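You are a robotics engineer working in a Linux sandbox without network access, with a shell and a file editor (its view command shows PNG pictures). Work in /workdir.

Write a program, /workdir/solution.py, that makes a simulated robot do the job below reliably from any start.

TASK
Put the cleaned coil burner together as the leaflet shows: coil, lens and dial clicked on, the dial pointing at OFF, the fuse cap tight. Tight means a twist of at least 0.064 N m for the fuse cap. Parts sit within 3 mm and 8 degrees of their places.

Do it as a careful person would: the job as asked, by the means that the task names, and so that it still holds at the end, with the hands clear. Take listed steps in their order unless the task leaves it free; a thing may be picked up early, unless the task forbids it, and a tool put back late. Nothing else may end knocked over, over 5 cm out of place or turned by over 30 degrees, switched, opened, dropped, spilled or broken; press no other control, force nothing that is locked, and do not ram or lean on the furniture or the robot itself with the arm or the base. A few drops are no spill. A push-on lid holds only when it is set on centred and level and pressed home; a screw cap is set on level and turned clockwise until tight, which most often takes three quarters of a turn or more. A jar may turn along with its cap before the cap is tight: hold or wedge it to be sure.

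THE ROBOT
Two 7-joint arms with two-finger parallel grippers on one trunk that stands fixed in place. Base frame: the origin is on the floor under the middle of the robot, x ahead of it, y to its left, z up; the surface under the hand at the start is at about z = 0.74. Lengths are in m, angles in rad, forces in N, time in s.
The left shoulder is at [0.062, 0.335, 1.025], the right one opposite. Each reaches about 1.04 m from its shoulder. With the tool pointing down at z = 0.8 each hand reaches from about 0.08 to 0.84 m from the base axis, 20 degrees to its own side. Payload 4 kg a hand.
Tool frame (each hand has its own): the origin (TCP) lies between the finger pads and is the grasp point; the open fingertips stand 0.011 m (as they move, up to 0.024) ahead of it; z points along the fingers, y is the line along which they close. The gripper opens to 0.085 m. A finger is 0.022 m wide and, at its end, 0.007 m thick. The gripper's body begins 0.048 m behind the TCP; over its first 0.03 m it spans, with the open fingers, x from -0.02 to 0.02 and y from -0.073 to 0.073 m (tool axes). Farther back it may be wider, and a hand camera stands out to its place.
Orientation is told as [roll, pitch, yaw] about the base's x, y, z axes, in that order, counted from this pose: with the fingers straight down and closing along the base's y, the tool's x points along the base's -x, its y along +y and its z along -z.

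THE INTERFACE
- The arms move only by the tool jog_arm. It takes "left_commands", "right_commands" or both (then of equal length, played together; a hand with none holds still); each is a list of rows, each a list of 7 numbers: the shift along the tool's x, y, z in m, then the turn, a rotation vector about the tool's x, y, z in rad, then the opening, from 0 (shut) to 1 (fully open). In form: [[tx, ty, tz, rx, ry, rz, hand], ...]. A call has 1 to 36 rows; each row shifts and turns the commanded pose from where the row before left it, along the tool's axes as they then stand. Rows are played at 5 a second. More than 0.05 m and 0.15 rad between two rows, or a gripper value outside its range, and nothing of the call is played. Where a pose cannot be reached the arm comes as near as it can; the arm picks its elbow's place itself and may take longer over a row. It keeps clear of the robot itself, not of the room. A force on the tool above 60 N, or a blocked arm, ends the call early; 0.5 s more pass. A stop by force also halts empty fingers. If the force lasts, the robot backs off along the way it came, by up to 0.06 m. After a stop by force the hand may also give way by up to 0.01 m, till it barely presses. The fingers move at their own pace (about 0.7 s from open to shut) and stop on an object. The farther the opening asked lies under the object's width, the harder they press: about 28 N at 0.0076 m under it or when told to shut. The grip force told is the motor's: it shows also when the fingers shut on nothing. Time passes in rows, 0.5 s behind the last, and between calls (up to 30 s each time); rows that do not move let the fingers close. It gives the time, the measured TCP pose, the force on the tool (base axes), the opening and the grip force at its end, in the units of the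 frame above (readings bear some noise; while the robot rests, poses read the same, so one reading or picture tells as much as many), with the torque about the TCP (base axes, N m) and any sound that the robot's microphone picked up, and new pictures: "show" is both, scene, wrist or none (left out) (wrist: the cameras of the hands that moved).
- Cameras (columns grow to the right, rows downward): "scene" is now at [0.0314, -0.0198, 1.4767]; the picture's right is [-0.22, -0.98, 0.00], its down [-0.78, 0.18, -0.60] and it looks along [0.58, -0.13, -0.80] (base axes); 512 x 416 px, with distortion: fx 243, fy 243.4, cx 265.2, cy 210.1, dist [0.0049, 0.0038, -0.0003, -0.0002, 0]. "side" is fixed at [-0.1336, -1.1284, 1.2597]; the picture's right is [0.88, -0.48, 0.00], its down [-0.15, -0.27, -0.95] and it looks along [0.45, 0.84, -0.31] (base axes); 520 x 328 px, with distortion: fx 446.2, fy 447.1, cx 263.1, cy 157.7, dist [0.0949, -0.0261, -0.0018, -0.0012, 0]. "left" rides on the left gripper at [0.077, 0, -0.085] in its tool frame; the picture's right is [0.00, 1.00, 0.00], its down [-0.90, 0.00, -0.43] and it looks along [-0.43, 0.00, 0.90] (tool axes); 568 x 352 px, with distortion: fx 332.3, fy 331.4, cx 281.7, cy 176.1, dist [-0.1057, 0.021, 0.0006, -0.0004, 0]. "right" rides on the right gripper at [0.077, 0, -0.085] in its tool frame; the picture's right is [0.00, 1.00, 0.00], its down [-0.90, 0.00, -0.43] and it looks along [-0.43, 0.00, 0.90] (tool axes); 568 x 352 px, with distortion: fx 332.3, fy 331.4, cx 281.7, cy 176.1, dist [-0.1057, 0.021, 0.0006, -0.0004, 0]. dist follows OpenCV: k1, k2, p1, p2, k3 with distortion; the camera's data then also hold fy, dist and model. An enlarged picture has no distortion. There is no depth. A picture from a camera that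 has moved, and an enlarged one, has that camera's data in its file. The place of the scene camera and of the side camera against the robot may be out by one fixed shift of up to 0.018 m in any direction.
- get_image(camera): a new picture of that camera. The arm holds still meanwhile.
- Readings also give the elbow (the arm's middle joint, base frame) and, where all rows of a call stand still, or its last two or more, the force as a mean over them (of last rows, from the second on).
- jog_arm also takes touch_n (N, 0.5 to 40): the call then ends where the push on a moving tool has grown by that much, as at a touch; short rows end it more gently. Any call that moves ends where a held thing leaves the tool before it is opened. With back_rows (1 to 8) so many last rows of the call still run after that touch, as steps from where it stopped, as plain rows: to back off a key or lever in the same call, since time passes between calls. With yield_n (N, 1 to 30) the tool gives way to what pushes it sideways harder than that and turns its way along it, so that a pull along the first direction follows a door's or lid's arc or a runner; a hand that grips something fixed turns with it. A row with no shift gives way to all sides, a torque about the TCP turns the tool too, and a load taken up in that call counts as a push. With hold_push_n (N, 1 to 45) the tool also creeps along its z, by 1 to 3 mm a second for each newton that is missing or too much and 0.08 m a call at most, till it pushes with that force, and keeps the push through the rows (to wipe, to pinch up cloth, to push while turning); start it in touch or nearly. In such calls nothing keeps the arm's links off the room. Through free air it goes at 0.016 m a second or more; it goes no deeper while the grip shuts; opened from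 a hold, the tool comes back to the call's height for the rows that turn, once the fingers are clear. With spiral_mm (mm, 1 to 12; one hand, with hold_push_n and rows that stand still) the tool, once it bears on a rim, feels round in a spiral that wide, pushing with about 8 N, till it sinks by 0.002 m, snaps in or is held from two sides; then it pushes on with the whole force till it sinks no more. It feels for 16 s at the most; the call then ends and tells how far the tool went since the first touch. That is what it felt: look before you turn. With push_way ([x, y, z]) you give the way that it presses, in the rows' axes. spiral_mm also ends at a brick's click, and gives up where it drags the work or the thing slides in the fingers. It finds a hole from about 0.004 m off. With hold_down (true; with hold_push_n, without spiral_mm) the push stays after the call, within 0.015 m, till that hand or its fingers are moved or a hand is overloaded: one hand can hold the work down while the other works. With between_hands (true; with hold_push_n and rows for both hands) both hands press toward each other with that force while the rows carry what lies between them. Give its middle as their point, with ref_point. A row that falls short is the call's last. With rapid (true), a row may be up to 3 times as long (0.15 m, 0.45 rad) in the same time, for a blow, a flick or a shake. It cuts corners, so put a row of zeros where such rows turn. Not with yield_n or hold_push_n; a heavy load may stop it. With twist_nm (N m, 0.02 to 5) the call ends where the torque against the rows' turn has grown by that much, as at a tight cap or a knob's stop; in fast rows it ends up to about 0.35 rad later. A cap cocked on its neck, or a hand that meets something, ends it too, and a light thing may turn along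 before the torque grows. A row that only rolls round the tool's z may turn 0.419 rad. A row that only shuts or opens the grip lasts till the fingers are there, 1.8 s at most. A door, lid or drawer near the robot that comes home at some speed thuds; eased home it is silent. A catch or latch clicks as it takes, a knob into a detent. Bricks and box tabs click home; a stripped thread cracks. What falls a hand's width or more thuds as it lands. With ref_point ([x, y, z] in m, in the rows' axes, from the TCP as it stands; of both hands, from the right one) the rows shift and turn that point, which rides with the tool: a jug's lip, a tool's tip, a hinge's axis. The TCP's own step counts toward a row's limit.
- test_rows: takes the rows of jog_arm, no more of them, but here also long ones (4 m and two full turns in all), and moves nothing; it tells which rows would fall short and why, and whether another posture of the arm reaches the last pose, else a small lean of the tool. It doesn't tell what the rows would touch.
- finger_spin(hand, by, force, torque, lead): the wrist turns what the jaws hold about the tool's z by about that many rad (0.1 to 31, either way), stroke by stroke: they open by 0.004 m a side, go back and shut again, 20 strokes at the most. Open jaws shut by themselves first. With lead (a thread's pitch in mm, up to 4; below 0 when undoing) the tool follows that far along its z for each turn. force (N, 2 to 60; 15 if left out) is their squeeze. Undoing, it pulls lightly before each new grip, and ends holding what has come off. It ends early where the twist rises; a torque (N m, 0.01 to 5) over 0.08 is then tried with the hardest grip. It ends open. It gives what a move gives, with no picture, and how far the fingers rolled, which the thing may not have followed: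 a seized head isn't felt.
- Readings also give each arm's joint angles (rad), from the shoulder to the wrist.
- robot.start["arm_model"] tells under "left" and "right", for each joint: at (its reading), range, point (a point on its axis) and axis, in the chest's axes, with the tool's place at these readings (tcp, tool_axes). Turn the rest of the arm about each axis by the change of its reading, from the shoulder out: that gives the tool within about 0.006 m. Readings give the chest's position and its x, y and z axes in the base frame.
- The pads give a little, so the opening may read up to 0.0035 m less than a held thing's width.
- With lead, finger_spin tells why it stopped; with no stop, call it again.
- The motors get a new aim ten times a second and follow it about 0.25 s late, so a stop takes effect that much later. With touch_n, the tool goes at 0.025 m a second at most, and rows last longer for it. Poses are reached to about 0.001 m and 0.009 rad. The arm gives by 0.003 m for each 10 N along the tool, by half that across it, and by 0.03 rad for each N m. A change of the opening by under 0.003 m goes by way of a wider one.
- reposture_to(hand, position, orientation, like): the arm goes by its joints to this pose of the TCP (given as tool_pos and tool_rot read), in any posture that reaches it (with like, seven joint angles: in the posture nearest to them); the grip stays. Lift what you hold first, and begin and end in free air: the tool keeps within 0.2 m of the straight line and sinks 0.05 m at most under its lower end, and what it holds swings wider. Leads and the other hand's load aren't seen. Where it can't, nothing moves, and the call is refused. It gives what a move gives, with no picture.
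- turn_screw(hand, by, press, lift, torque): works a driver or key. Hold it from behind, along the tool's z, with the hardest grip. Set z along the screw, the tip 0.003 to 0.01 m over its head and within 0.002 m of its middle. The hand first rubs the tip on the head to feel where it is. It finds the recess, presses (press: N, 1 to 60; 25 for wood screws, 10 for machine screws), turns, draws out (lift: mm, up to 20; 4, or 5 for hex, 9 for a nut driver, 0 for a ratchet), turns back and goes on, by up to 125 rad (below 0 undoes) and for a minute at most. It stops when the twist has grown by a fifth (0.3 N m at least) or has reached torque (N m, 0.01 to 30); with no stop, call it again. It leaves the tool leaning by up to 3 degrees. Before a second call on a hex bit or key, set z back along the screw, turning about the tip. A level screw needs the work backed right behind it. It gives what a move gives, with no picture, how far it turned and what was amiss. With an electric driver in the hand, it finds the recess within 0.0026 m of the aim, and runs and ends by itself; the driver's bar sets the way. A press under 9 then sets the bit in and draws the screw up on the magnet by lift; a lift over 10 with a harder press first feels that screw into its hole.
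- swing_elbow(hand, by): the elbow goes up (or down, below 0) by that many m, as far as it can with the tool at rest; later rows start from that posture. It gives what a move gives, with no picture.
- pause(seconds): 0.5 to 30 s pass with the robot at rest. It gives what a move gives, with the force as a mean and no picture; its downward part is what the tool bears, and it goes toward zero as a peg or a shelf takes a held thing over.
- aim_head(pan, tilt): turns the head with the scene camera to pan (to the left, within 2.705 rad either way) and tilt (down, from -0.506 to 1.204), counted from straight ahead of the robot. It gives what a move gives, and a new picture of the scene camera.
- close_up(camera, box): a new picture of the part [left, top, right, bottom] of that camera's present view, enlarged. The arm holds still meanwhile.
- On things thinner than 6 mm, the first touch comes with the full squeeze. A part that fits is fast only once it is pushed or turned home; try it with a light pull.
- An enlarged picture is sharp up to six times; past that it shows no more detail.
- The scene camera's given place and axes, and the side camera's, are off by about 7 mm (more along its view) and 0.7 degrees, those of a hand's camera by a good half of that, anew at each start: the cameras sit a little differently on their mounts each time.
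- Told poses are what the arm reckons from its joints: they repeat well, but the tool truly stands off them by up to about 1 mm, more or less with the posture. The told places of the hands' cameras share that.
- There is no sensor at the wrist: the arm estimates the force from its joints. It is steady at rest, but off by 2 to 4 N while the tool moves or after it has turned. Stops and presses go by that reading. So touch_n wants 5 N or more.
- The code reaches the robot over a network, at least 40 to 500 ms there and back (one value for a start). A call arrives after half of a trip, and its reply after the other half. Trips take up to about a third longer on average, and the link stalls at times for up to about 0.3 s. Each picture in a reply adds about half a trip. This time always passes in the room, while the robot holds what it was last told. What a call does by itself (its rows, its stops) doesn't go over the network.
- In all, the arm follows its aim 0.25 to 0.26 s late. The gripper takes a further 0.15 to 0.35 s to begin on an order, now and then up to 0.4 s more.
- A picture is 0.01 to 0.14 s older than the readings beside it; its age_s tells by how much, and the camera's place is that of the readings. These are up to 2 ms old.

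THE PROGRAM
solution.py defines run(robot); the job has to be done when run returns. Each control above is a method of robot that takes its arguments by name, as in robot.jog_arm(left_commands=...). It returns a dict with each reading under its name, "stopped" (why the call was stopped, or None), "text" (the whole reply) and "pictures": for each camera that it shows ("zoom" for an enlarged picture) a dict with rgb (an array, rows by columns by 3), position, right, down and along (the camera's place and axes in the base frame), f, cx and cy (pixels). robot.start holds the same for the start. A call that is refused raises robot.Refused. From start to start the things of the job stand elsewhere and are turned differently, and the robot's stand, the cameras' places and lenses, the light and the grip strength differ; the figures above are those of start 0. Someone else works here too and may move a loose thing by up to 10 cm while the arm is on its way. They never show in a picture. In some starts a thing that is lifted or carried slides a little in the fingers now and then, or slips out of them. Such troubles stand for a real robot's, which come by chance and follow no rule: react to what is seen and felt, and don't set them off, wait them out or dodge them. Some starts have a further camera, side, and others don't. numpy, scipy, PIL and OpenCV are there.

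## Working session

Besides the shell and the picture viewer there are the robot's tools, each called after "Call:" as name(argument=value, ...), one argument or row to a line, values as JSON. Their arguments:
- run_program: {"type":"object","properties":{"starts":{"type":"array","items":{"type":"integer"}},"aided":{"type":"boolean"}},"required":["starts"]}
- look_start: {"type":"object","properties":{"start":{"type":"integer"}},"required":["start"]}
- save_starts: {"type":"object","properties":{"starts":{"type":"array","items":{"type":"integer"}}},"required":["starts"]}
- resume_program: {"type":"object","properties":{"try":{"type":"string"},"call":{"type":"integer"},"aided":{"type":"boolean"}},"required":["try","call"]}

Start 0 reads:
clock: 0.0
left_tool_pos: [0.4547, 0.0667, 1.0949]
left_tool_rot: [0.0, 0.0, 0.0]
left_wrist_force: [0.0, 0.0, 0.0]
left_ft_torque: [0.0, 0.0, 0.0]
left_opening: 0.0851
left_grasp_force: 0.1
left_joint angles: [0.374, 0.415, -0.349, 1.201, 0.138, 1.548, 2.443]
left_elbow: [0.2179, 0.274, 1.4111]
right_tool_pos: [0.5477, -0.4181, 1.0347]
right_tool_rot: [0.002, -0.002, 0.0]
right_wrist_force: [0.0, 0.0, 0.0]
right_ft_torque: [0.0, 0.0, 0.0]
right_opening: 0.0851
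right_grasp_force: 0.0
right_joint angles: [0.447, 0.651, 1.189, 1.328, -0.599, 1.543, -2.466]
right_elbow: [0.298, -0.2258, 1.3561]
chest position: [0.0001, 0.0001, 1.0246]
chest axes: [[1.0, 0.0004, 0.0], [-0.0004, 1.0, 0.0], [0.0, 0.0, 1.0]]
head pan, tilt: [-0.223, 0.929]
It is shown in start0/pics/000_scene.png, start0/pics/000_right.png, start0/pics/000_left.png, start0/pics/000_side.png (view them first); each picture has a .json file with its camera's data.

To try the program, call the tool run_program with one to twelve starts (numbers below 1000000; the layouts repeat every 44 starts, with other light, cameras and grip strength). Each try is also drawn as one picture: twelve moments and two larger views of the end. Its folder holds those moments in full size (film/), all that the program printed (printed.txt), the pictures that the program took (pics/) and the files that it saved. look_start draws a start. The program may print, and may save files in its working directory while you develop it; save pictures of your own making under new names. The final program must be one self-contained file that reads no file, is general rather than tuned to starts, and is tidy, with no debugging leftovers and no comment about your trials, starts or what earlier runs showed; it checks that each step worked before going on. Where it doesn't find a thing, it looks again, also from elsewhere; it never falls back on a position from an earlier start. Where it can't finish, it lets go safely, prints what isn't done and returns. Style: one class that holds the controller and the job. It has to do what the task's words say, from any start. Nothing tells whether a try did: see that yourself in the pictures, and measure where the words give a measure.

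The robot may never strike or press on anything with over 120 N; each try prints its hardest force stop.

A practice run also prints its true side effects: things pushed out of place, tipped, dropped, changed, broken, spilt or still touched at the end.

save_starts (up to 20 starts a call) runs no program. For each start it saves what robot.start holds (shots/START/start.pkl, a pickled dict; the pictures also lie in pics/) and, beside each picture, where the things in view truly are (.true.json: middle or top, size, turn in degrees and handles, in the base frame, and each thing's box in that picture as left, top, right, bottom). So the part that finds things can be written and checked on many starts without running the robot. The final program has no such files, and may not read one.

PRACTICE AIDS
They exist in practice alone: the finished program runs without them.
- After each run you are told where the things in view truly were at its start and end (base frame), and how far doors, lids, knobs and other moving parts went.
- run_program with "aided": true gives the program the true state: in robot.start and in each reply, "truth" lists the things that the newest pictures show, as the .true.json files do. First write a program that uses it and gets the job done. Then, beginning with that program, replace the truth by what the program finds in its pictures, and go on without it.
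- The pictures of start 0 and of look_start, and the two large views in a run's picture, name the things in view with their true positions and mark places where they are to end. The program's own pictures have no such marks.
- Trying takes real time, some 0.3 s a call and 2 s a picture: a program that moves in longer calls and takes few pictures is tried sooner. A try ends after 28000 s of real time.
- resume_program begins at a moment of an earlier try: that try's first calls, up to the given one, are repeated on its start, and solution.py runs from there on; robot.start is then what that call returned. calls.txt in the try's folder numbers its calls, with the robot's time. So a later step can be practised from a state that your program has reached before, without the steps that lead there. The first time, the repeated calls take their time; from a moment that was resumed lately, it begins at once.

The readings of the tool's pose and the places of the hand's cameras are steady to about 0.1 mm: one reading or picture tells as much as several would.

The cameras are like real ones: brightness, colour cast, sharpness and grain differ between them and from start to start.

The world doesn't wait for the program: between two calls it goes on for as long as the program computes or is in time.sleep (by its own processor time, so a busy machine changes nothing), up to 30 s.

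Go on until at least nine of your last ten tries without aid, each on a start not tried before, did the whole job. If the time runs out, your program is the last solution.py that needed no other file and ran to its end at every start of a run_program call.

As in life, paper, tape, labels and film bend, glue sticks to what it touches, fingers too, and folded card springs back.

```bash
cd /workdir; ls -laR . | head -50; cat start0/pics/*.json; nproc; free -g
```

```text
.:
total 16
drwxr-xr-x  4 agent agent 4096 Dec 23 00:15 .
drwxr-xr-x 22 root  root  4096 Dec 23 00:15 ..
drwxr-xr-x  2 agent agent 4096 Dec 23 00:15 pics
drwxr-xr-x  3 agent agent 4096 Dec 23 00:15 start0

./pics:
total 8
drwxr-xr-x 2 agent agent 4096 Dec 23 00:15 .
drwxr-xr-x 4 agent agent 4096 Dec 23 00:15 ..

./start0:
total 12
drwxr-xr-x 3 agent agent 4096 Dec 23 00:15 .
drwxr-xr-x 4 agent agent 4096 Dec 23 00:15 ..
drwxr-xr-x 2 agent agent 4096 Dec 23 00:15 pics

./start0/pics:
total 1164
drwxr-xr-x 2 agent agent   4096 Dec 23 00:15 .
drwxr-xr-x 3 agent agent   4096 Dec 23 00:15 ..
-rw-r--r-- 1 agent agent    275 Jan  1  1970 000_left.json
-rw-r--r-- 1 agent agent 298506 Jan  1  1970 000_left.png
-rw-r--r-- 1 agent agent    271 Jan  1  1970 000_right.json
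-rw-r--r-- 1 agent agent 266546 Jan  1  1970 000_right.png
-rw-r--r-- 1 agent agent    278 Jan  1  1970 000_scene.json
-rw-r--r-- 1 agent agent 329831 Jan  1  1970 000_scene.png
-rw-r--r-- 1 agent agent    280 Jan  1  1970 000_side.json
-rw-r--r-- 1 agent agent 262146 Jan  1  1970 000_side.png
{"position": [0.3774, 0.0672, 1.1792], "right": [0.0003, 1.0, -0.0002], "down": [0.9032, -0.0003, 0.4292], "along": [0.4292, -0.0003, -0.9032], "f": 332.3, "cx": 281.7, "cy": 176.1, "fy": 331.4, "dist": [-0.1057, 0.021, 0.0006, -0.0004, 0], "model": "radial", "age_s": 0.101}{"position": [0.4718, -0.4178, 1.1188], "right": [0.0, 1.0, 0.0015], "down": [0.9022, -0.0007, 0.4313], "along": [0.4313, 0.0014, -0.9022], "f": 332.3, "cx": 281.7, "cy": 176.1, "fy": 331.4, "dist": [-0.1057, 0.021, 0.0006, -0.0004, 0], "model": "radial", "age_s": 0.081}{"position": [0.0314, -0.0198, 1.4767], "right": [-0.2211, -0.9753, 0.0], "down": [-0.7811, 0.177, -0.5988], "along": [0.5839, -0.1324, -0.8009], "f": 243.0, "cx": 265.2, "cy": 210.1, "fy": 243.4, "dist": [0.0049, 0.0038, -0.0003, -0.0002, 0], "model": "radial", "age_s": 0.095}{"position": [-0.1336, -1.1284, 1.2597], "right": [0.8789, -0.4771, 0.0], "down": [-0.1459, -0.2687, -0.9521], "along": [0.4542, 0.8368, -0.3057], "f": 446.2, "cx": 263.1, "cy": 157.7, "fy": 447.1, "dist": [0.0949, -0.0261, -0.0018, -0.0012, 0], "model": "radial", "age_s": 0.099}2
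               total        used        free      shared  buff/cache   available
Mem:               3           0           3           0           0           3
Swap:              0           0           0
```

View /workdir/start0/pics/000_scene.png

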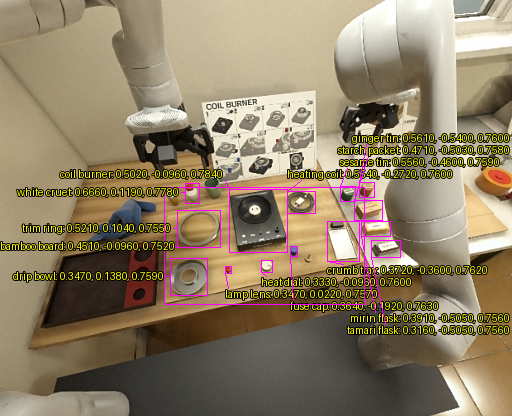

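View /workdir/start0/pics/000_right.png

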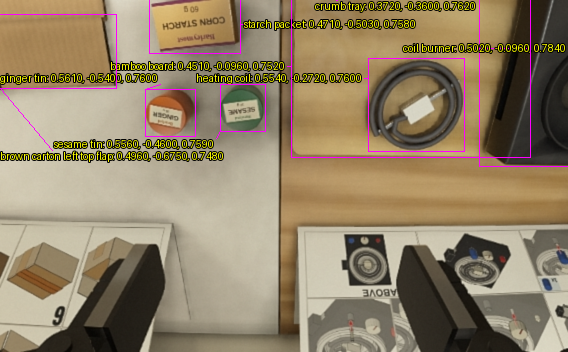

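View /workdir/start0/pics/000_left.png

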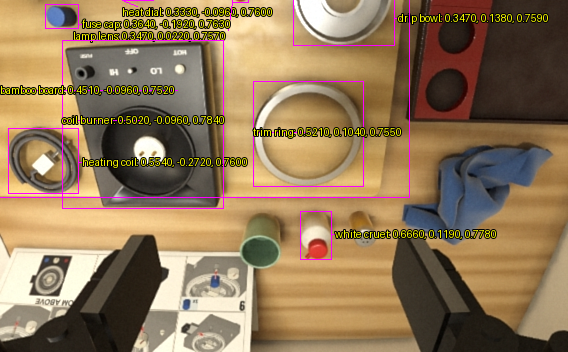

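View /workdir/start0/pics/000_side.png

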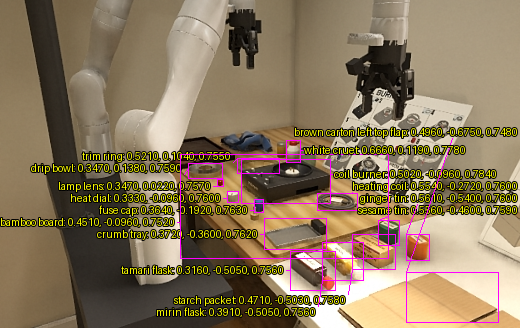

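Call:
save_starts(
  starts=[0,1,2,3,4,5,6,7,8,9,10,11,12,13,14,15,16,17,18,19],
)

```text
shots/0: start.pkl, pics/000_scene.true.json, pics/000_right.true.json, pics/000_left.true.json, pics/000_side.true.json
shots/1: start.pkl, pics/000_scene.true.json, pics/000_right.true.json, pics/000_left.true.json, pics/000_side.true.json
shots/2: start.pkl, pics/000_scene.true.json, pics/000_right.true.json, pics/000_left.true.json, pics/000_side.true.json
shots/3: start.pkl, pics/000_scene.true.json, pics/000_right.true.json, pics/000_left.true.json, pics/000_side.true.json
shots/4: start.pkl, pics/000_scene.true.json, pics/000_right.true.json, pics/000_left.true.json, pics/000_side.true.json
shots/5: start.pkl, pics/000_scene.true.json, pics/000_right.true.json, pics/000_left.true.json, pics/000_side.true.json
shots/6: start.pkl, pics/000_scene.true.json, pics/000_right.true.json, pics/000_left.true.json, pics/000_side.true.json
shots/7: start.pkl, pics/000_scene.true.json, pics/000_right.true.json, pics/000_left.true.json, pics/000_side.true.json
shots/8: start.pkl, pics/000_scene.true.json, pics/000_right.true.json, pics/000_left.true.json, pics/000_side.true.json
shots/9: start.pkl, pics/000_scene.true.json, pics/000_right.true.json, pics/000_left.true.json, pics/000_side.true.json
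shots/10: start.pkl, pics/000_scene.true.json, pics/000_right.true.json, pics/000_left.true.json, pics/000_side.true.json
shots/11: start.pkl, pics/000_scene.true.json, pics/000_right.true.json, pics/000_left.true.json, pics/000_side.true.json
shots/12: start.pkl, pics/000_scene.true.json, pics/000_right.true.json, pics/000_left.true.json, pics/000_side.true.json
shots/13: start.pkl, pics/000_scene.true.json, pics/000_right.true.json, pics/000_left.true.json, pics/000_side.true.json
shots/14: start.pkl, pics/000_scene.true.json, pics/000_right.true.json, pics/000_left.true.json, pics/000_side.true.json
shots/15: start.pkl, pics/000_scene.true.json, pics/000_right.true.json, pics/000_left.true.json, pics/000_side.true.json
shots/16: start.pkl, pics/000_scene.true.json, pics/000_right.true.json, pics/000_left.true.json, pics/000_side.true.json
shots/17: start.pkl, pics/000_scene.true.json, pics/000_right.true.json, pics/000_left.true.json, pics/000_side.true.json
shots/18: start.pkl, pics/000_scene.true.json, pics/000_right.true.json, pics/000_left.true.json, pics/000_side.true.json
shots/19: start.pkl, pics/000_scene.true.json, pics/000_right.true.json, pics/000_left.true.json, pics/000_side.true.json
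```

```bash
cd /workdir; cat > solution.py <<'EOF'
import numpy as np
def run(robot):
    print(robot.start.keys())
    print(robot.start['text'])
    print(robot.start['arm_model'])
    print(robot.start.get('truth'))
    print([m for m in dir(robot) if not m.startswith('_')])
    for box in ([195,85,325,190],[200,90,265,140],[255,88,320,138],[205,125,270,185],[255,125,320,180],[220,180,300,260],[160,200,240,300],[280,180,370,270]):
        r=robot.close_up(camera='scene',box=box)
        print(r['text'])
EOF
```

```text
(no output)
```

Call:
run_program(
  starts=[0],
  aided=true,
)

```text
start 0: the program ran to its end; ended at 5 s after 8 calls; force stops 0; side effects: none; picture: runs/002_start0/film.png
truly, at the start (base frame, m): drip bowl middle [0.347, 0.138, 0.759], turned 119.0 degrees; trim ring middle [0.521, 0.104, 0.755], turned -90.0 degrees; crumb tray middle [0.372, -0.36, 0.762], turned -6.0 degrees; heating coil middle [0.554, -0.272, 0.76], turned -54.0 degrees; heat dial middle [0.333, -0.096, 0.76], turned -35.0 degrees; lamp lens middle [0.347, 0.022, 0.757], turned -14.0 degrees; fuse cap middle [0.364, -0.192, 0.763], turned -70.0 degrees; sesame tin middle [0.556, -0.46, 0.759], turned -82.0 degrees; starch packet middle [0.471, -0.503, 0.758], turned -85.0 degrees; ginger tin middle [0.561, -0.54, 0.76], turned -102.0 degrees; mirin flask middle [0.391, -0.505, 0.756], turned -94.0 degrees; coil burner middle [0.502, -0.096, 0.784], turned -90.0 degrees; tamari flask middle [0.316, -0.505, 0.756], turned -87.0 degrees; bamboo board middle [0.451, -0.096, 0.752], turned -90.0 degrees; brown carton left top flap middle [0.496, -0.675, 0.748], turned to 0.0 degrees (shut 90.0, open 0.0); white cruet middle [0.666, 0.119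, 0.778], turned -50.0 degrees
truly, at the end (base frame, m): drip bowl middle [0.347, 0.138, 0.759], turned 119.0 degrees; trim ring middle [0.521, 0.104, 0.755], turned -90.0 degrees; fuse middle [0.331, -0.231, 0.766], turned -90.0 degrees; crumb tray middle [0.372, -0.36, 0.762], turned -6.0 degrees; heating coil middle [0.554, -0.272, 0.76], turned -54.0 degrees; heat dial middle [0.333, -0.096, 0.76], turned -35.0 degrees; lamp lens middle [0.347, 0.022, 0.757], turned -14.0 degrees; fuse cap middle [0.364, -0.192, 0.763], turned -70.0 degrees; sesame tin middle [0.556, -0.46, 0.759], turned -82.0 degrees; starch packet middle [0.471, -0.503, 0.758], turned -85.0 degrees; ginger tin middle [0.561, -0.54, 0.76], turned -102.0 degrees; mirin flask middle [0.391, -0.505, 0.756], turned -94.0 degrees; coil burner middle [0.502, -0.096, 0.784], turned -90.0 degrees; tamari flask middle [0.316, -0.505, 0.756], turned -87.0 degrees; bamboo board middle [0.451, -0.096, 0.752], turned -90.0 degrees; brown carton left top flap middle [0.496, -0.675, 0.748], turned to 0.0 degrees (shut 90.0, open 0.0)
truly, parts that move: brown carton left top flap turns from 90 (shut) to 0 (open) degrees: 0 at the start, 0 to 0 on the way, 0 at the end
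 0, 'foot_top_z': [0.75, 0.761]}, {'name': 'crumb tray', 'centre': [0.372, -0.36, 0.762], 'size': [0.134, 0.07, 0.024], 'yaw': -6.0, 'tilt': 0, 'foot_top_z': [0.75, 0.774]}, {'name': 'heating coil', 'centre': [0.554, -0.272, 0.76], 'size': [0.11, 0.105, 0.019], 'yaw': -54.0, 'tilt': 0, 'foot_top_z': [0.75, 0.769]}, {'name': 'heat dial', 'centre': [0.333, -0.096, 0.76], 'size': [0.032, 0.032, 0.02], 'yaw': -35.0, 'tilt': 0, 'foot_top_z': [0.75, 0.77]}, {'name': 'lamp lens', 'centre': [0.347, 0.022, 0.757], 'size': [0.017, 0.017, 0.015], 'yaw': -14.0, 'tilt': 0, 'foot_top_z': [0.75, 0.765]}, {'name': 'fuse cap', 'centre': [0.364, -0.192, 0.763], 'size': [0.023, 0.023, 0.027], 'yaw': -70.0, 'tilt': 0, 'foot_top_z': [0.75, 0.777]}, {'name': 'sesame tin', 'centre': [0.556, -0.46, 0.759], 'size': [0.045, 0.045, 0.038], 'yaw': -82.0, 'tilt': 0, 'foot_top_z': [0.74, 0.778]}, {'name': 'starch packet', 'centre': [0.471, -0.503, 0.758], 'size': [0.075, 0.045, 0.036], 'yaw': -85.0, 'tilt': 0, 'foot_top_z': [0.74, 0.776]}, {'name': 'ginger tin', 'centre': [0.561, -0.54, 0.76], 'size': [0.043, 0.043, 0.04], 'yaw': -102.0, 'tilt': 0, 'foot_top_z': [0.74, 0.78]}, {'name': 'mirin flask', 'centre': [0.391, -0.505, 0.756], 'size': [0.108, 0.033, 0.033], 'yaw': -94.0, 'tilt': 0, 'foot_top_z': [0.74, 0.773]}, {'name': 'coil burner', 'centre': [0.502, -0.096, 0.784], 'size': [0.16, 0.208, 0.068], 'yaw': -90.0, 'tilt': 0, 'foot_top_z': [0.75, 0.818]}, {'name': 'tamari flask', 'centre': [0.316, -0.505, 0.756], 'size': [0.108, 0.033, 0.033], 'yaw': -87.0, 'tilt': 0, 'foot_top_z': [0.74, 0.773]}, {'name': 'bamboo board', 'centre': [0.451, -0.096, 0.752], 'size': [0.62, 0.33, 0.024], 'yaw': -90.0, 'tilt': 0, 'foot_top_z': [0.74, 0.764]}, {'name': 'brown carton left top flap', 'centre': [0.496, -0.675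, 0.748], 'handles': [[0.523, -0.675, 0.748]], 'moves': 'turns', 'axis': [0.0, 1.0, -0.03], 'pivot': [0.461, -0.675, 0.748], 'now': 0.0, 'shut_open': [90.0, 0.0]}, {'name': 'white cruet', 'centre': [0.666, 0.119, 0.778], 'size': [0.044, 0.044, 0.076], 'yaw': -50.0, 'tilt': 0, 'foot_top_z': [0.74, 0.816]}]
['Refused', 'start']
3.94 times; it has an f, cx and cy of its own
7.88 times; it has an f, cx and cy of its own
7.89 times; it has an f, cx and cy of its own
6.95 times; it has an f, cx and cy of its own
7.59 times; it has an f, cx and cy of its own
5.21 times; it has an f, cx and cy of its own
4.17 times; it has an f, cx and cy of its own
4.63 times; it has an f, cx and cy of its own
```

```bash
cd /workdir; ls -R runs/002_start0 shots/1; head -c 6000 runs/002_start0/printed.txt; cat runs/002_start0/calls.txt; cat shots/1/pics/000_scene.true.json
```

```text
runs/002_start0:
calls.txt
film
film.png
pics
printed.txt
solution.py

runs/002_start0/film:
00_0s.png
01_0s.png
02_0s.png
03_0s.png
04_0s.png
05_0s.png
06_5s.png
07_5s.png
08_5s.png
09_5s.png
10_5s.png
11_5s.png

runs/002_start0/pics:
000_left.json
000_left.png
000_right.json
000_right.png
000_scene.json
000_scene.png
000_side.json
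000_side.png
001_zoom.json
001_zoom.png
002_zoom.json
002_zoom.png
003_zoom.json
003_zoom.png
004_zoom.json
004_zoom.png
005_zoom.json
005_zoom.png
006_zoom.json
006_zoom.png
007_zoom.json
007_zoom.png
008_zoom.json
008_zoom.png

shots/1:
pics
start.pkl

shots/1/pics:
000_left.json
000_left.png
000_left.true.json
000_right.json
000_right.png
000_right.true.json
000_scene.json
000_scene.png
000_scene.true.json
000_side.json
000_side.png
000_side.true.json
dict_keys(['stopped', 'text', 'clock', 'left_tool_pos', 'left_tool_rot', 'left_wrist_force', 'left_ft_torque', 'left_opening', 'left_grasp_force', 'left_joint angles', 'left_elbow', 'right_tool_pos', 'right_tool_rot', 'right_wrist_force', 'right_ft_torque', 'right_opening', 'right_grasp_force', 'right_joint angles', 'right_elbow', 'chest position', 'chest axes', 'head pan, tilt', 'truth', 'pictures', 'arm_model'])
clock: 0.0
left_tool_pos: [0.4547, 0.0667, 1.0949]
left_tool_rot: [0.0, 0.0, 0.0]
left_wrist_force: [0.0, 0.0, 0.0]
left_ft_torque: [0.0, 0.0, 0.0]
left_opening: 0.0851
left_grasp_force: 0.1
left_joint angles: [0.374, 0.415, -0.349, 1.201, 0.138, 1.548, 2.443]
left_elbow: [0.2179, 0.274, 1.4111]
right_tool_pos: [0.5477, -0.4181, 1.0347]
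right_tool_rot: [0.002, -0.002, 0.0]
right_wrist_force: [0.0, 0.0, 0.0]
right_ft_torque: [0.0, 0.0, 0.0]
right_opening: 0.0851
right_grasp_force: 0.0
right_joint angles: [0.447, 0.651, 1.189, 1.328, -0.599, 1.543, -2.466]
right_elbow: [0.298, -0.2258, 1.3561]
chest position: [0.0001, 0.0001, 1.0246]
chest axes: [[1.0, 0.0004, 0.0], [-0.0004, 1.0, 0.0], [0.0, 0.0, 1.0]]
head pan, tilt: [-0.223, 0.929]
{'left': {'at': [0.37385, 0.41574, -0.34907, 1.20061, 0.13771, 1.54793, 2.44364], 'range': [[-3.05433, 3.05433], [-2.19911, 2.19911], [-3.05433, 3.05433], [0.03491, 2.53073], [-3.05433, 3.05433], [-2.04204, 2.04204], [-3.05433, 3.05433]], 'point': [[0.06, 0.33, -0.1284], [0.062, 0.335, 0.0], [0.1434, 0.3099, 0.1925], [0.2184, 0.274, 0.3858], [0.374, 0.1352, 0.3819], [0.455, 0.0669, 0.3795], [0.4548, 0.0666, 0.2121]], 'axis': [[0.0, 0.0, -1.0], [0.3653, 0.9309, 0.0], [0.376, -0.1475, 0.9148], [0.6345, 0.7605, -0.1381], [0.7656, -0.6429, -0.0228], [0.6431, 0.7658, -0.001], [-0.0005, -0.0008, -1.0]], 'slides': [False, False, False, False, False, False, False], 'tcp': [0.4547, 0.0665, 0.07], 'tool_axes': [[-1.0, 0.0006, 0.0005], [0.0006, 1.0, -0.0008], [-0.0005, -0.0008, -1.0]]}, 'right': {'at': [0.44628, 0.65031, 1.18927, 1.3275, -0.599, 1.54287, -2.46598], 'range': [[-3.05433, 3.05433], [-2.19911, 2.19911], [-3.05433, 3.05433], [0.03491, 2.53073], [-3.05433, 3.05433], [-2.04204, 2.04204], [-3.05433, 3.05433]], 'point': [[0.06, -0.33, -0.1284], [0.0623, -0.3348, 0.0], [0.18, -0.2856, 0.1674], [0.2981, -0.2265, 0.3313], [0.4639, -0.3527, 0.322], [0.5466, -0.4188, 0.3192], [0.547, -0.4185, 0.1517]], 'axis': [[0.0, 0.0, 1.0], [-0.4316, 0.9021, 0.0], [-0.5462, -0.2613, -0.7959], [0.5056, 0.6547, -0.5619], [-0.7798, 0.6254, 0.0271], [0.6257, 0.78, 0.0021], [-0.002, -0.0011, 1.0]], 'slides':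 [False, False, False, False, False, False, False], 'tcp': [0.5473, -0.4183, 0.0097], 'tool_axes': [[-1.0, 0.0004, -0.002], [0.0004, 1.0, 0.0011], [0.002, 0.0011, -1.0]]}}
[{'name': 'drip bowl', 'centre': [0.347, 0.138, 0.759], 'size': [0.111, 0.111, 0.019], 'yaw': 119.0, 'tilt': 0, 'foot_top_z': [0.75, 0.769]}, {'name': 'trim ring', 'centre': [0.521, 0.104, 0.755], 'size': [0.146, 0.146, 0.011], 'yaw': -90.0, 'tilt': 0, 'foot_top_z': [0.75, 0.761]}, {'name': 'crumb tray', 'centre': [0.372, -0.36, 0.762], 'size': [0.134, 0.07, 0.024], 'yaw': -6.0, 'tilt': 0, 'foot_top_z': [0.75, 0.774]}, {'name': 'heating coil', 'centre': [0.554, -0.272, 0.76], 'size': [0.11, 0.105, 0.019], 'yaw': -54.0, 'tilt': 0, 'foot_top_z': [0.75, 0.769]}, {'name': 'heat dial', 'centre': [0.333, -0.096, 0.76], 'size': [0.032, 0.032, 0.02], 'yaw': -35.0, 'tilt': 0, 'foot_top_z': [0.75, 0.77]}, {'name': 'lamp lens', 'centre': [0.347, 0.022, 0.757], 'size': [0.017, 0.017, 0.015], 'yaw': -14.0, 'tilt': 0, 'foot_top_z': [0.75, 0.765]}, {'name': 'fuse cap', 'centre': [0.364, -0.192, 0.763], 'size': [0.023, 0.023, 0.027], 'yaw': -70.0, 'tilt': 0, 'foot_top_z': [0.75, 0.777]}, {'name': 'sesame tin', 'centre': [0.556, -0.46, 0.759], 'size': [0.045, 0.045, 0.038], 'yaw': -82.0, 'tilt': 0, 'foot_top_z': [0.74, 0.778]}, {'name': 'starch packet', 'centre': [0.471, -0.503, 0.758], 'size': [0.075, 0.045, 0.036], 'yaw': -85.0, 'tilt': 0, 'foot_top_z': [0.74, 0.776]}, {'name': 'ginger tin', 'centre': [0.561, -0.54, 0.76], 'size': [0.043, 0.043, 0.04], 'yaw': -102.0, 'tilt': 0, 'foot_top_z': [0.74, 0.78]}, {'name': 'mirin flask', 'centre': [0.391, -0.505, 0.756], 'size': [0.108, 0.033, 0.033], 'yaw': -94.0, 'tilt': 0, 'foot_top_z': [0.74, 0.773]}, {'name': 'coil burner', 'centre': [0.502, -0.096, 0.784], 'size': [0.16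, 0.208, 0.068], 'yaw': -90.0, 'tilt': 0, 'foot_top_z': [0.75, 0.818]}, {'name': 'tamari flask', 'centre': [0.316, -0.505, 0.756], 'size': [0.108, 0.033, 0.033], 'yaw': -87.0, 'tilt': 0, 'foot_top_z': [0.74, 0.773]}, {'name': 'bamboo board', 'centre': [0.451, -0.096, 0.752], 'size': [0.62, 0.33, 0.024], 'yaw': -90.0, 'tilt': 0, 'foot_top_z': [0.74, 0.764]}, {'name': 'brown carton left top flap', 'centre': [0.496, -0.675, 0.748], 'handles': [[0.523, -0.675, 0.748]], 'moves': 'turns', 'axis': [0.0, 1.0, -0.03], 'pivot': [0.461, -0.675, 0.748], 'now': 0.0, 'shut_open': [90.0, 0.0]}, {'name': 'white cruet', 'centre': [0.666, 0.119, 0.778], 'size': [0.044, 0.044, 0.076], 'yaw': -50.0, 'tilt': 0, 'foot_top_z': [0.74, 0.816]}]
['Refused', 'start']
3.94 times; it has an f, cx and cy of its own
7.88 times; it has an f, cx and cy of its own
7.89 times; it has an f, cx and cy of its own
6.95 times; it has an f, cx and cy of its own
7.59 times; it has an f, cx and cy of its own
5.21 times; it has an f, cx and cy of its own
4.17 times; it has an f, cx and cy of its own
4.63 times; it has an f, cx and cy of its own
1 0.3 s close_up
2 1.0 s close_up
3 1.6 s close_up
4 2.3 s close_up
5 2.9 s close_up
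6 3.6 s close_up
7 4.3 s close_up
8 5.0 s close_up
{"time_s": 0.0, "things": [{"name": "drip bowl", "centre": [0.356, 0.204, 0.759], "size": [0.111, 0.111, 0.019], "yaw": -90.0, "tilt": 0, "foot_top_z": [0.75, 0.769], "box": [180, 199, 214, 231]}, {"name": "trim ring", "centre": [0.536, 0.232, 0.755], "size": [0.146, 0.146, 0.011], "yaw": 11.0, "tilt": 0, "foot_top_z": [0.75, 0.761], "box": [174, 157, 214, 190]}, {"name": "fuse", "centre": [0.331, -0.131, 0.766], "size": [0.006, 0.006, 0.032], "yaw": -90.0, "tilt": 0, "foot_top_z": [0.75, 0.782]}, {"name": "crumb tray", "centre": [0.336, -0.248, 0.762], "size": [0.134, 0.07, 0.024], "yaw": -50.0, "tilt": 0, "foot_top_z": [0.75, 0.774], "box": [310, 199, 350, 236]}, {"name": "heating coil", "centre": [0.567, -0.162, 0.76], "size": [0.11, 0.105, 0.019], "yaw": 174.0, "tilt": 0, "foot_top_z": [0.75, 0.769], "box": [286, 149, 313, 173]}, {"name": "heat dial", "centre": [0.348, -0.009, 0.76], "size": [0.032, 0.032, 0.02], "yaw": 5.0, "tilt": 0, "foot_top_z": [0.75, 0.77], "box": [256, 209, 266, 221]}, {"name": "lamp lens", "centre": [0.351, 0.056, 0.757], "size": [0.017, 0.017, 0.015], "yaw": -95.0, "tilt": 0, "foot_top_z": [0.75, 0.765], "box": [239, 213, 244, 218]}, {"name": "fuse cap", "centre": [0.263, -0.05, 0.753], "size": [0.023, 0.023, 0.027], "yaw": -164.0, "tilt": 0, "foot_top_z": [0.74, 0.767], "box": [271, 235, 278, 244]}, {"name": "sesame tin", "centre": [0.556, -0.36, 0.759], "size": [0.045, 0.045, 0.038], "yaw": -82.0, "tilt": 0, "foot_top_z": [0.74, 0.778], "box": [344, 154, 358, 170]}, {"name": "starch packet", "centre": [0.471, -0.403, 0.758], "size": [0.075, 0.045, 0.036], "yaw": -85.0, "tilt": 0, "foot_top_z": [0.74, 0.776], "box": [354, 172, 381, 190]}, {"name": "mirin flask", "centre": [0.391, -0.405, 0.756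], "size": [0.108, 0.033, 0.033], "yaw": -94.0, "tilt": 0, "foot_top_z": [0.74, 0.773], "box": [356, 194, 390, 206]}, {"name": "ginger tin", "centre": [0.561, -0.44, 0.76], "size": [0.043, 0.043, 0.04], "yaw": -102.0, "tilt": 0, "foot_top_z": [0.74, 0.78], "box": [364, 152, 380, 167]}, {"name": "coil burner", "centre": [0.502, 0.004, 0.784], "size": [0.16, 0.208, 0.068], "yaw": -90.0, "tilt": 0, "foot_top_z": [0.75, 0.818], "box": [232, 148, 280, 203]}, {"name": "tamari flask", "centre": [0.316, -0.405, 0.756], "size": [0.108, 0.033, 0.033], "yaw": -87.0, "tilt": 0, "foot_top_z": [0.74, 0.773], "box": [361, 213, 397, 226]}, {"name": "bamboo board", "centre": [0.451, 0.004, 0.752], "size": [0.62, 0.33, 0.024], "yaw": -90.0, "tilt": 0, "foot_top_z": [0.74, 0.764], "box": [163, 152, 350, 238]}, {"name": "white cruet", "centre": [0.666, 0.219, 0.778], "size": [0.044, 0.044, 0.076], "yaw": -50.0, "tilt": 0, "foot_top_z": [0.74, 0.816], "box": [193, 132, 207, 152]}]}
```

View /workdir/runs/002_start0/film.png

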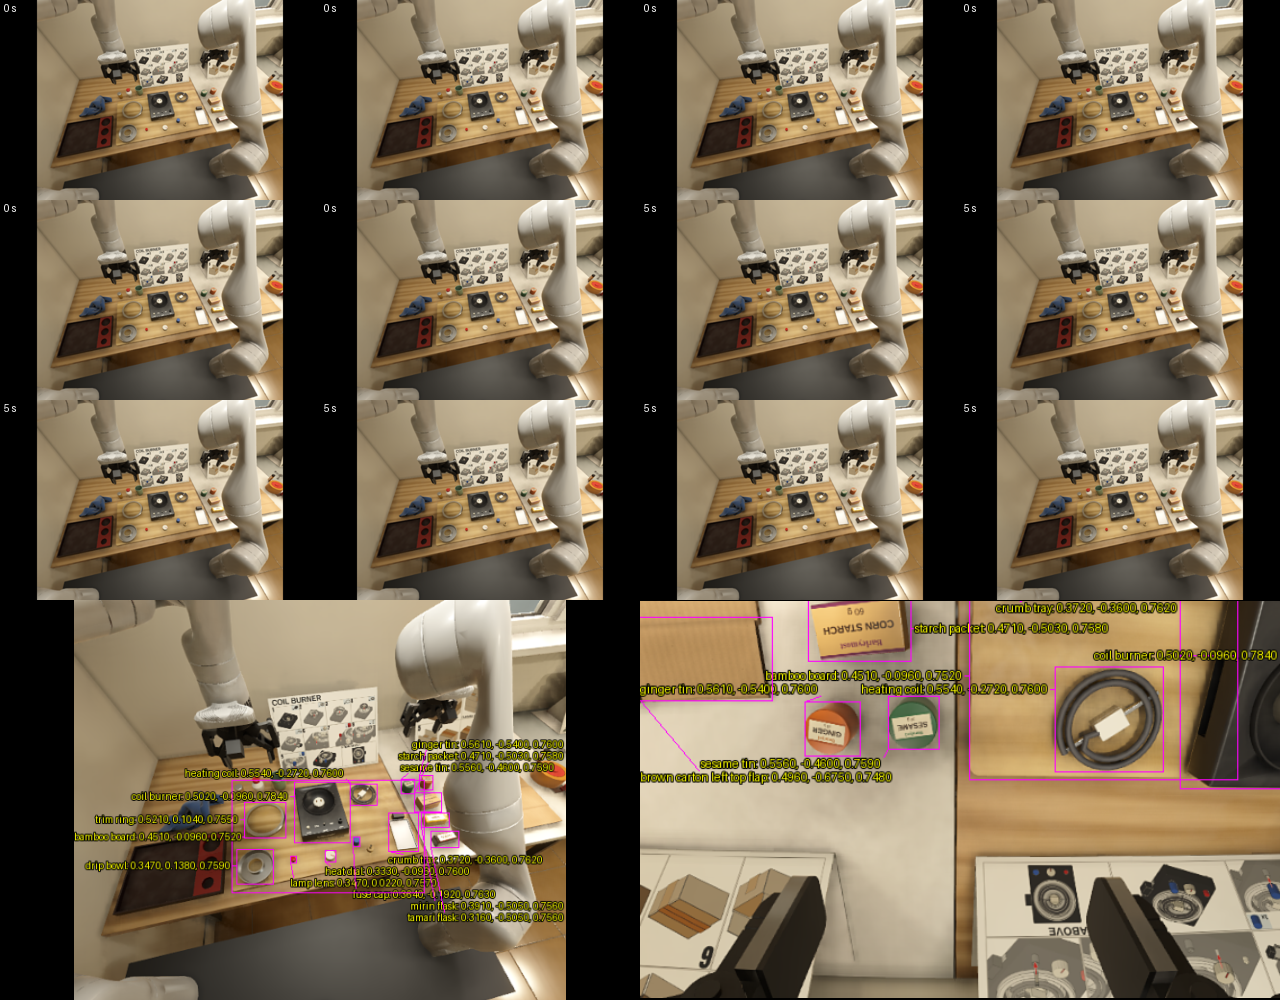

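```bash
cd /workdir; mkdir -p tools v; cat > tools/mont.py <<'EOF'
import sys, cv2, numpy as np
def mont(ims, cols, out=None, scale=1.0, labels=None):
    ims=[cv2.imread(i) if isinstance(i,str) else i for i in ims]
    if scale!=1: ims=[cv2.resize(i,None,fx=scale,fy=scale,interpolation=cv2.INTER_CUBIC if scale>1 else cv2.INTER_AREA) for i in ims]
    h=max(i.shape[0] for i in ims); w=max(i.shape[1] for i in ims)
    rows=(len(ims)+cols-1)//cols
    M=np.zeros((rows*h,cols*w,3),np.uint8)
    for k,i in enumerate(ims):
        if i.ndim==2: i=cv2.cvtColor(i,cv2.COLOR_GRAY2BGR)
        y,x=(k//cols)*h,(k%cols)*w
        M[y:y+i.shape[0],x:x+i.shape[1]]=i
        if labels: cv2.putText(M,str(labels[k]),(x+3,y+14),0,0.5,(0,255,0),1)
    if out: cv2.imwrite(out,M)
    return M
if __name__=='__main__':
    out=sys.argv[1]; cols=int(sys.argv[2]); sc=float(sys.argv[3])
    fs=sys.argv[4:]
    mont(fs,cols,out,sc,['/'.join(f.split('/')[-3:]).replace('pics/','').replace('.png','') for f in fs])
EOF
python3 tools/mont.py v/a.png 1 2.2 runs/002_start0/pics/001_zoom.png
python3 tools/mont.py v/b.png 2 1.5 runs/002_start0/pics/00[2345]_zoom.png
python3 tools/mont.py v/c.png 3 1.3 runs/002_start0/pics/00[678]_zoom.png
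```

```text
(no output)
```

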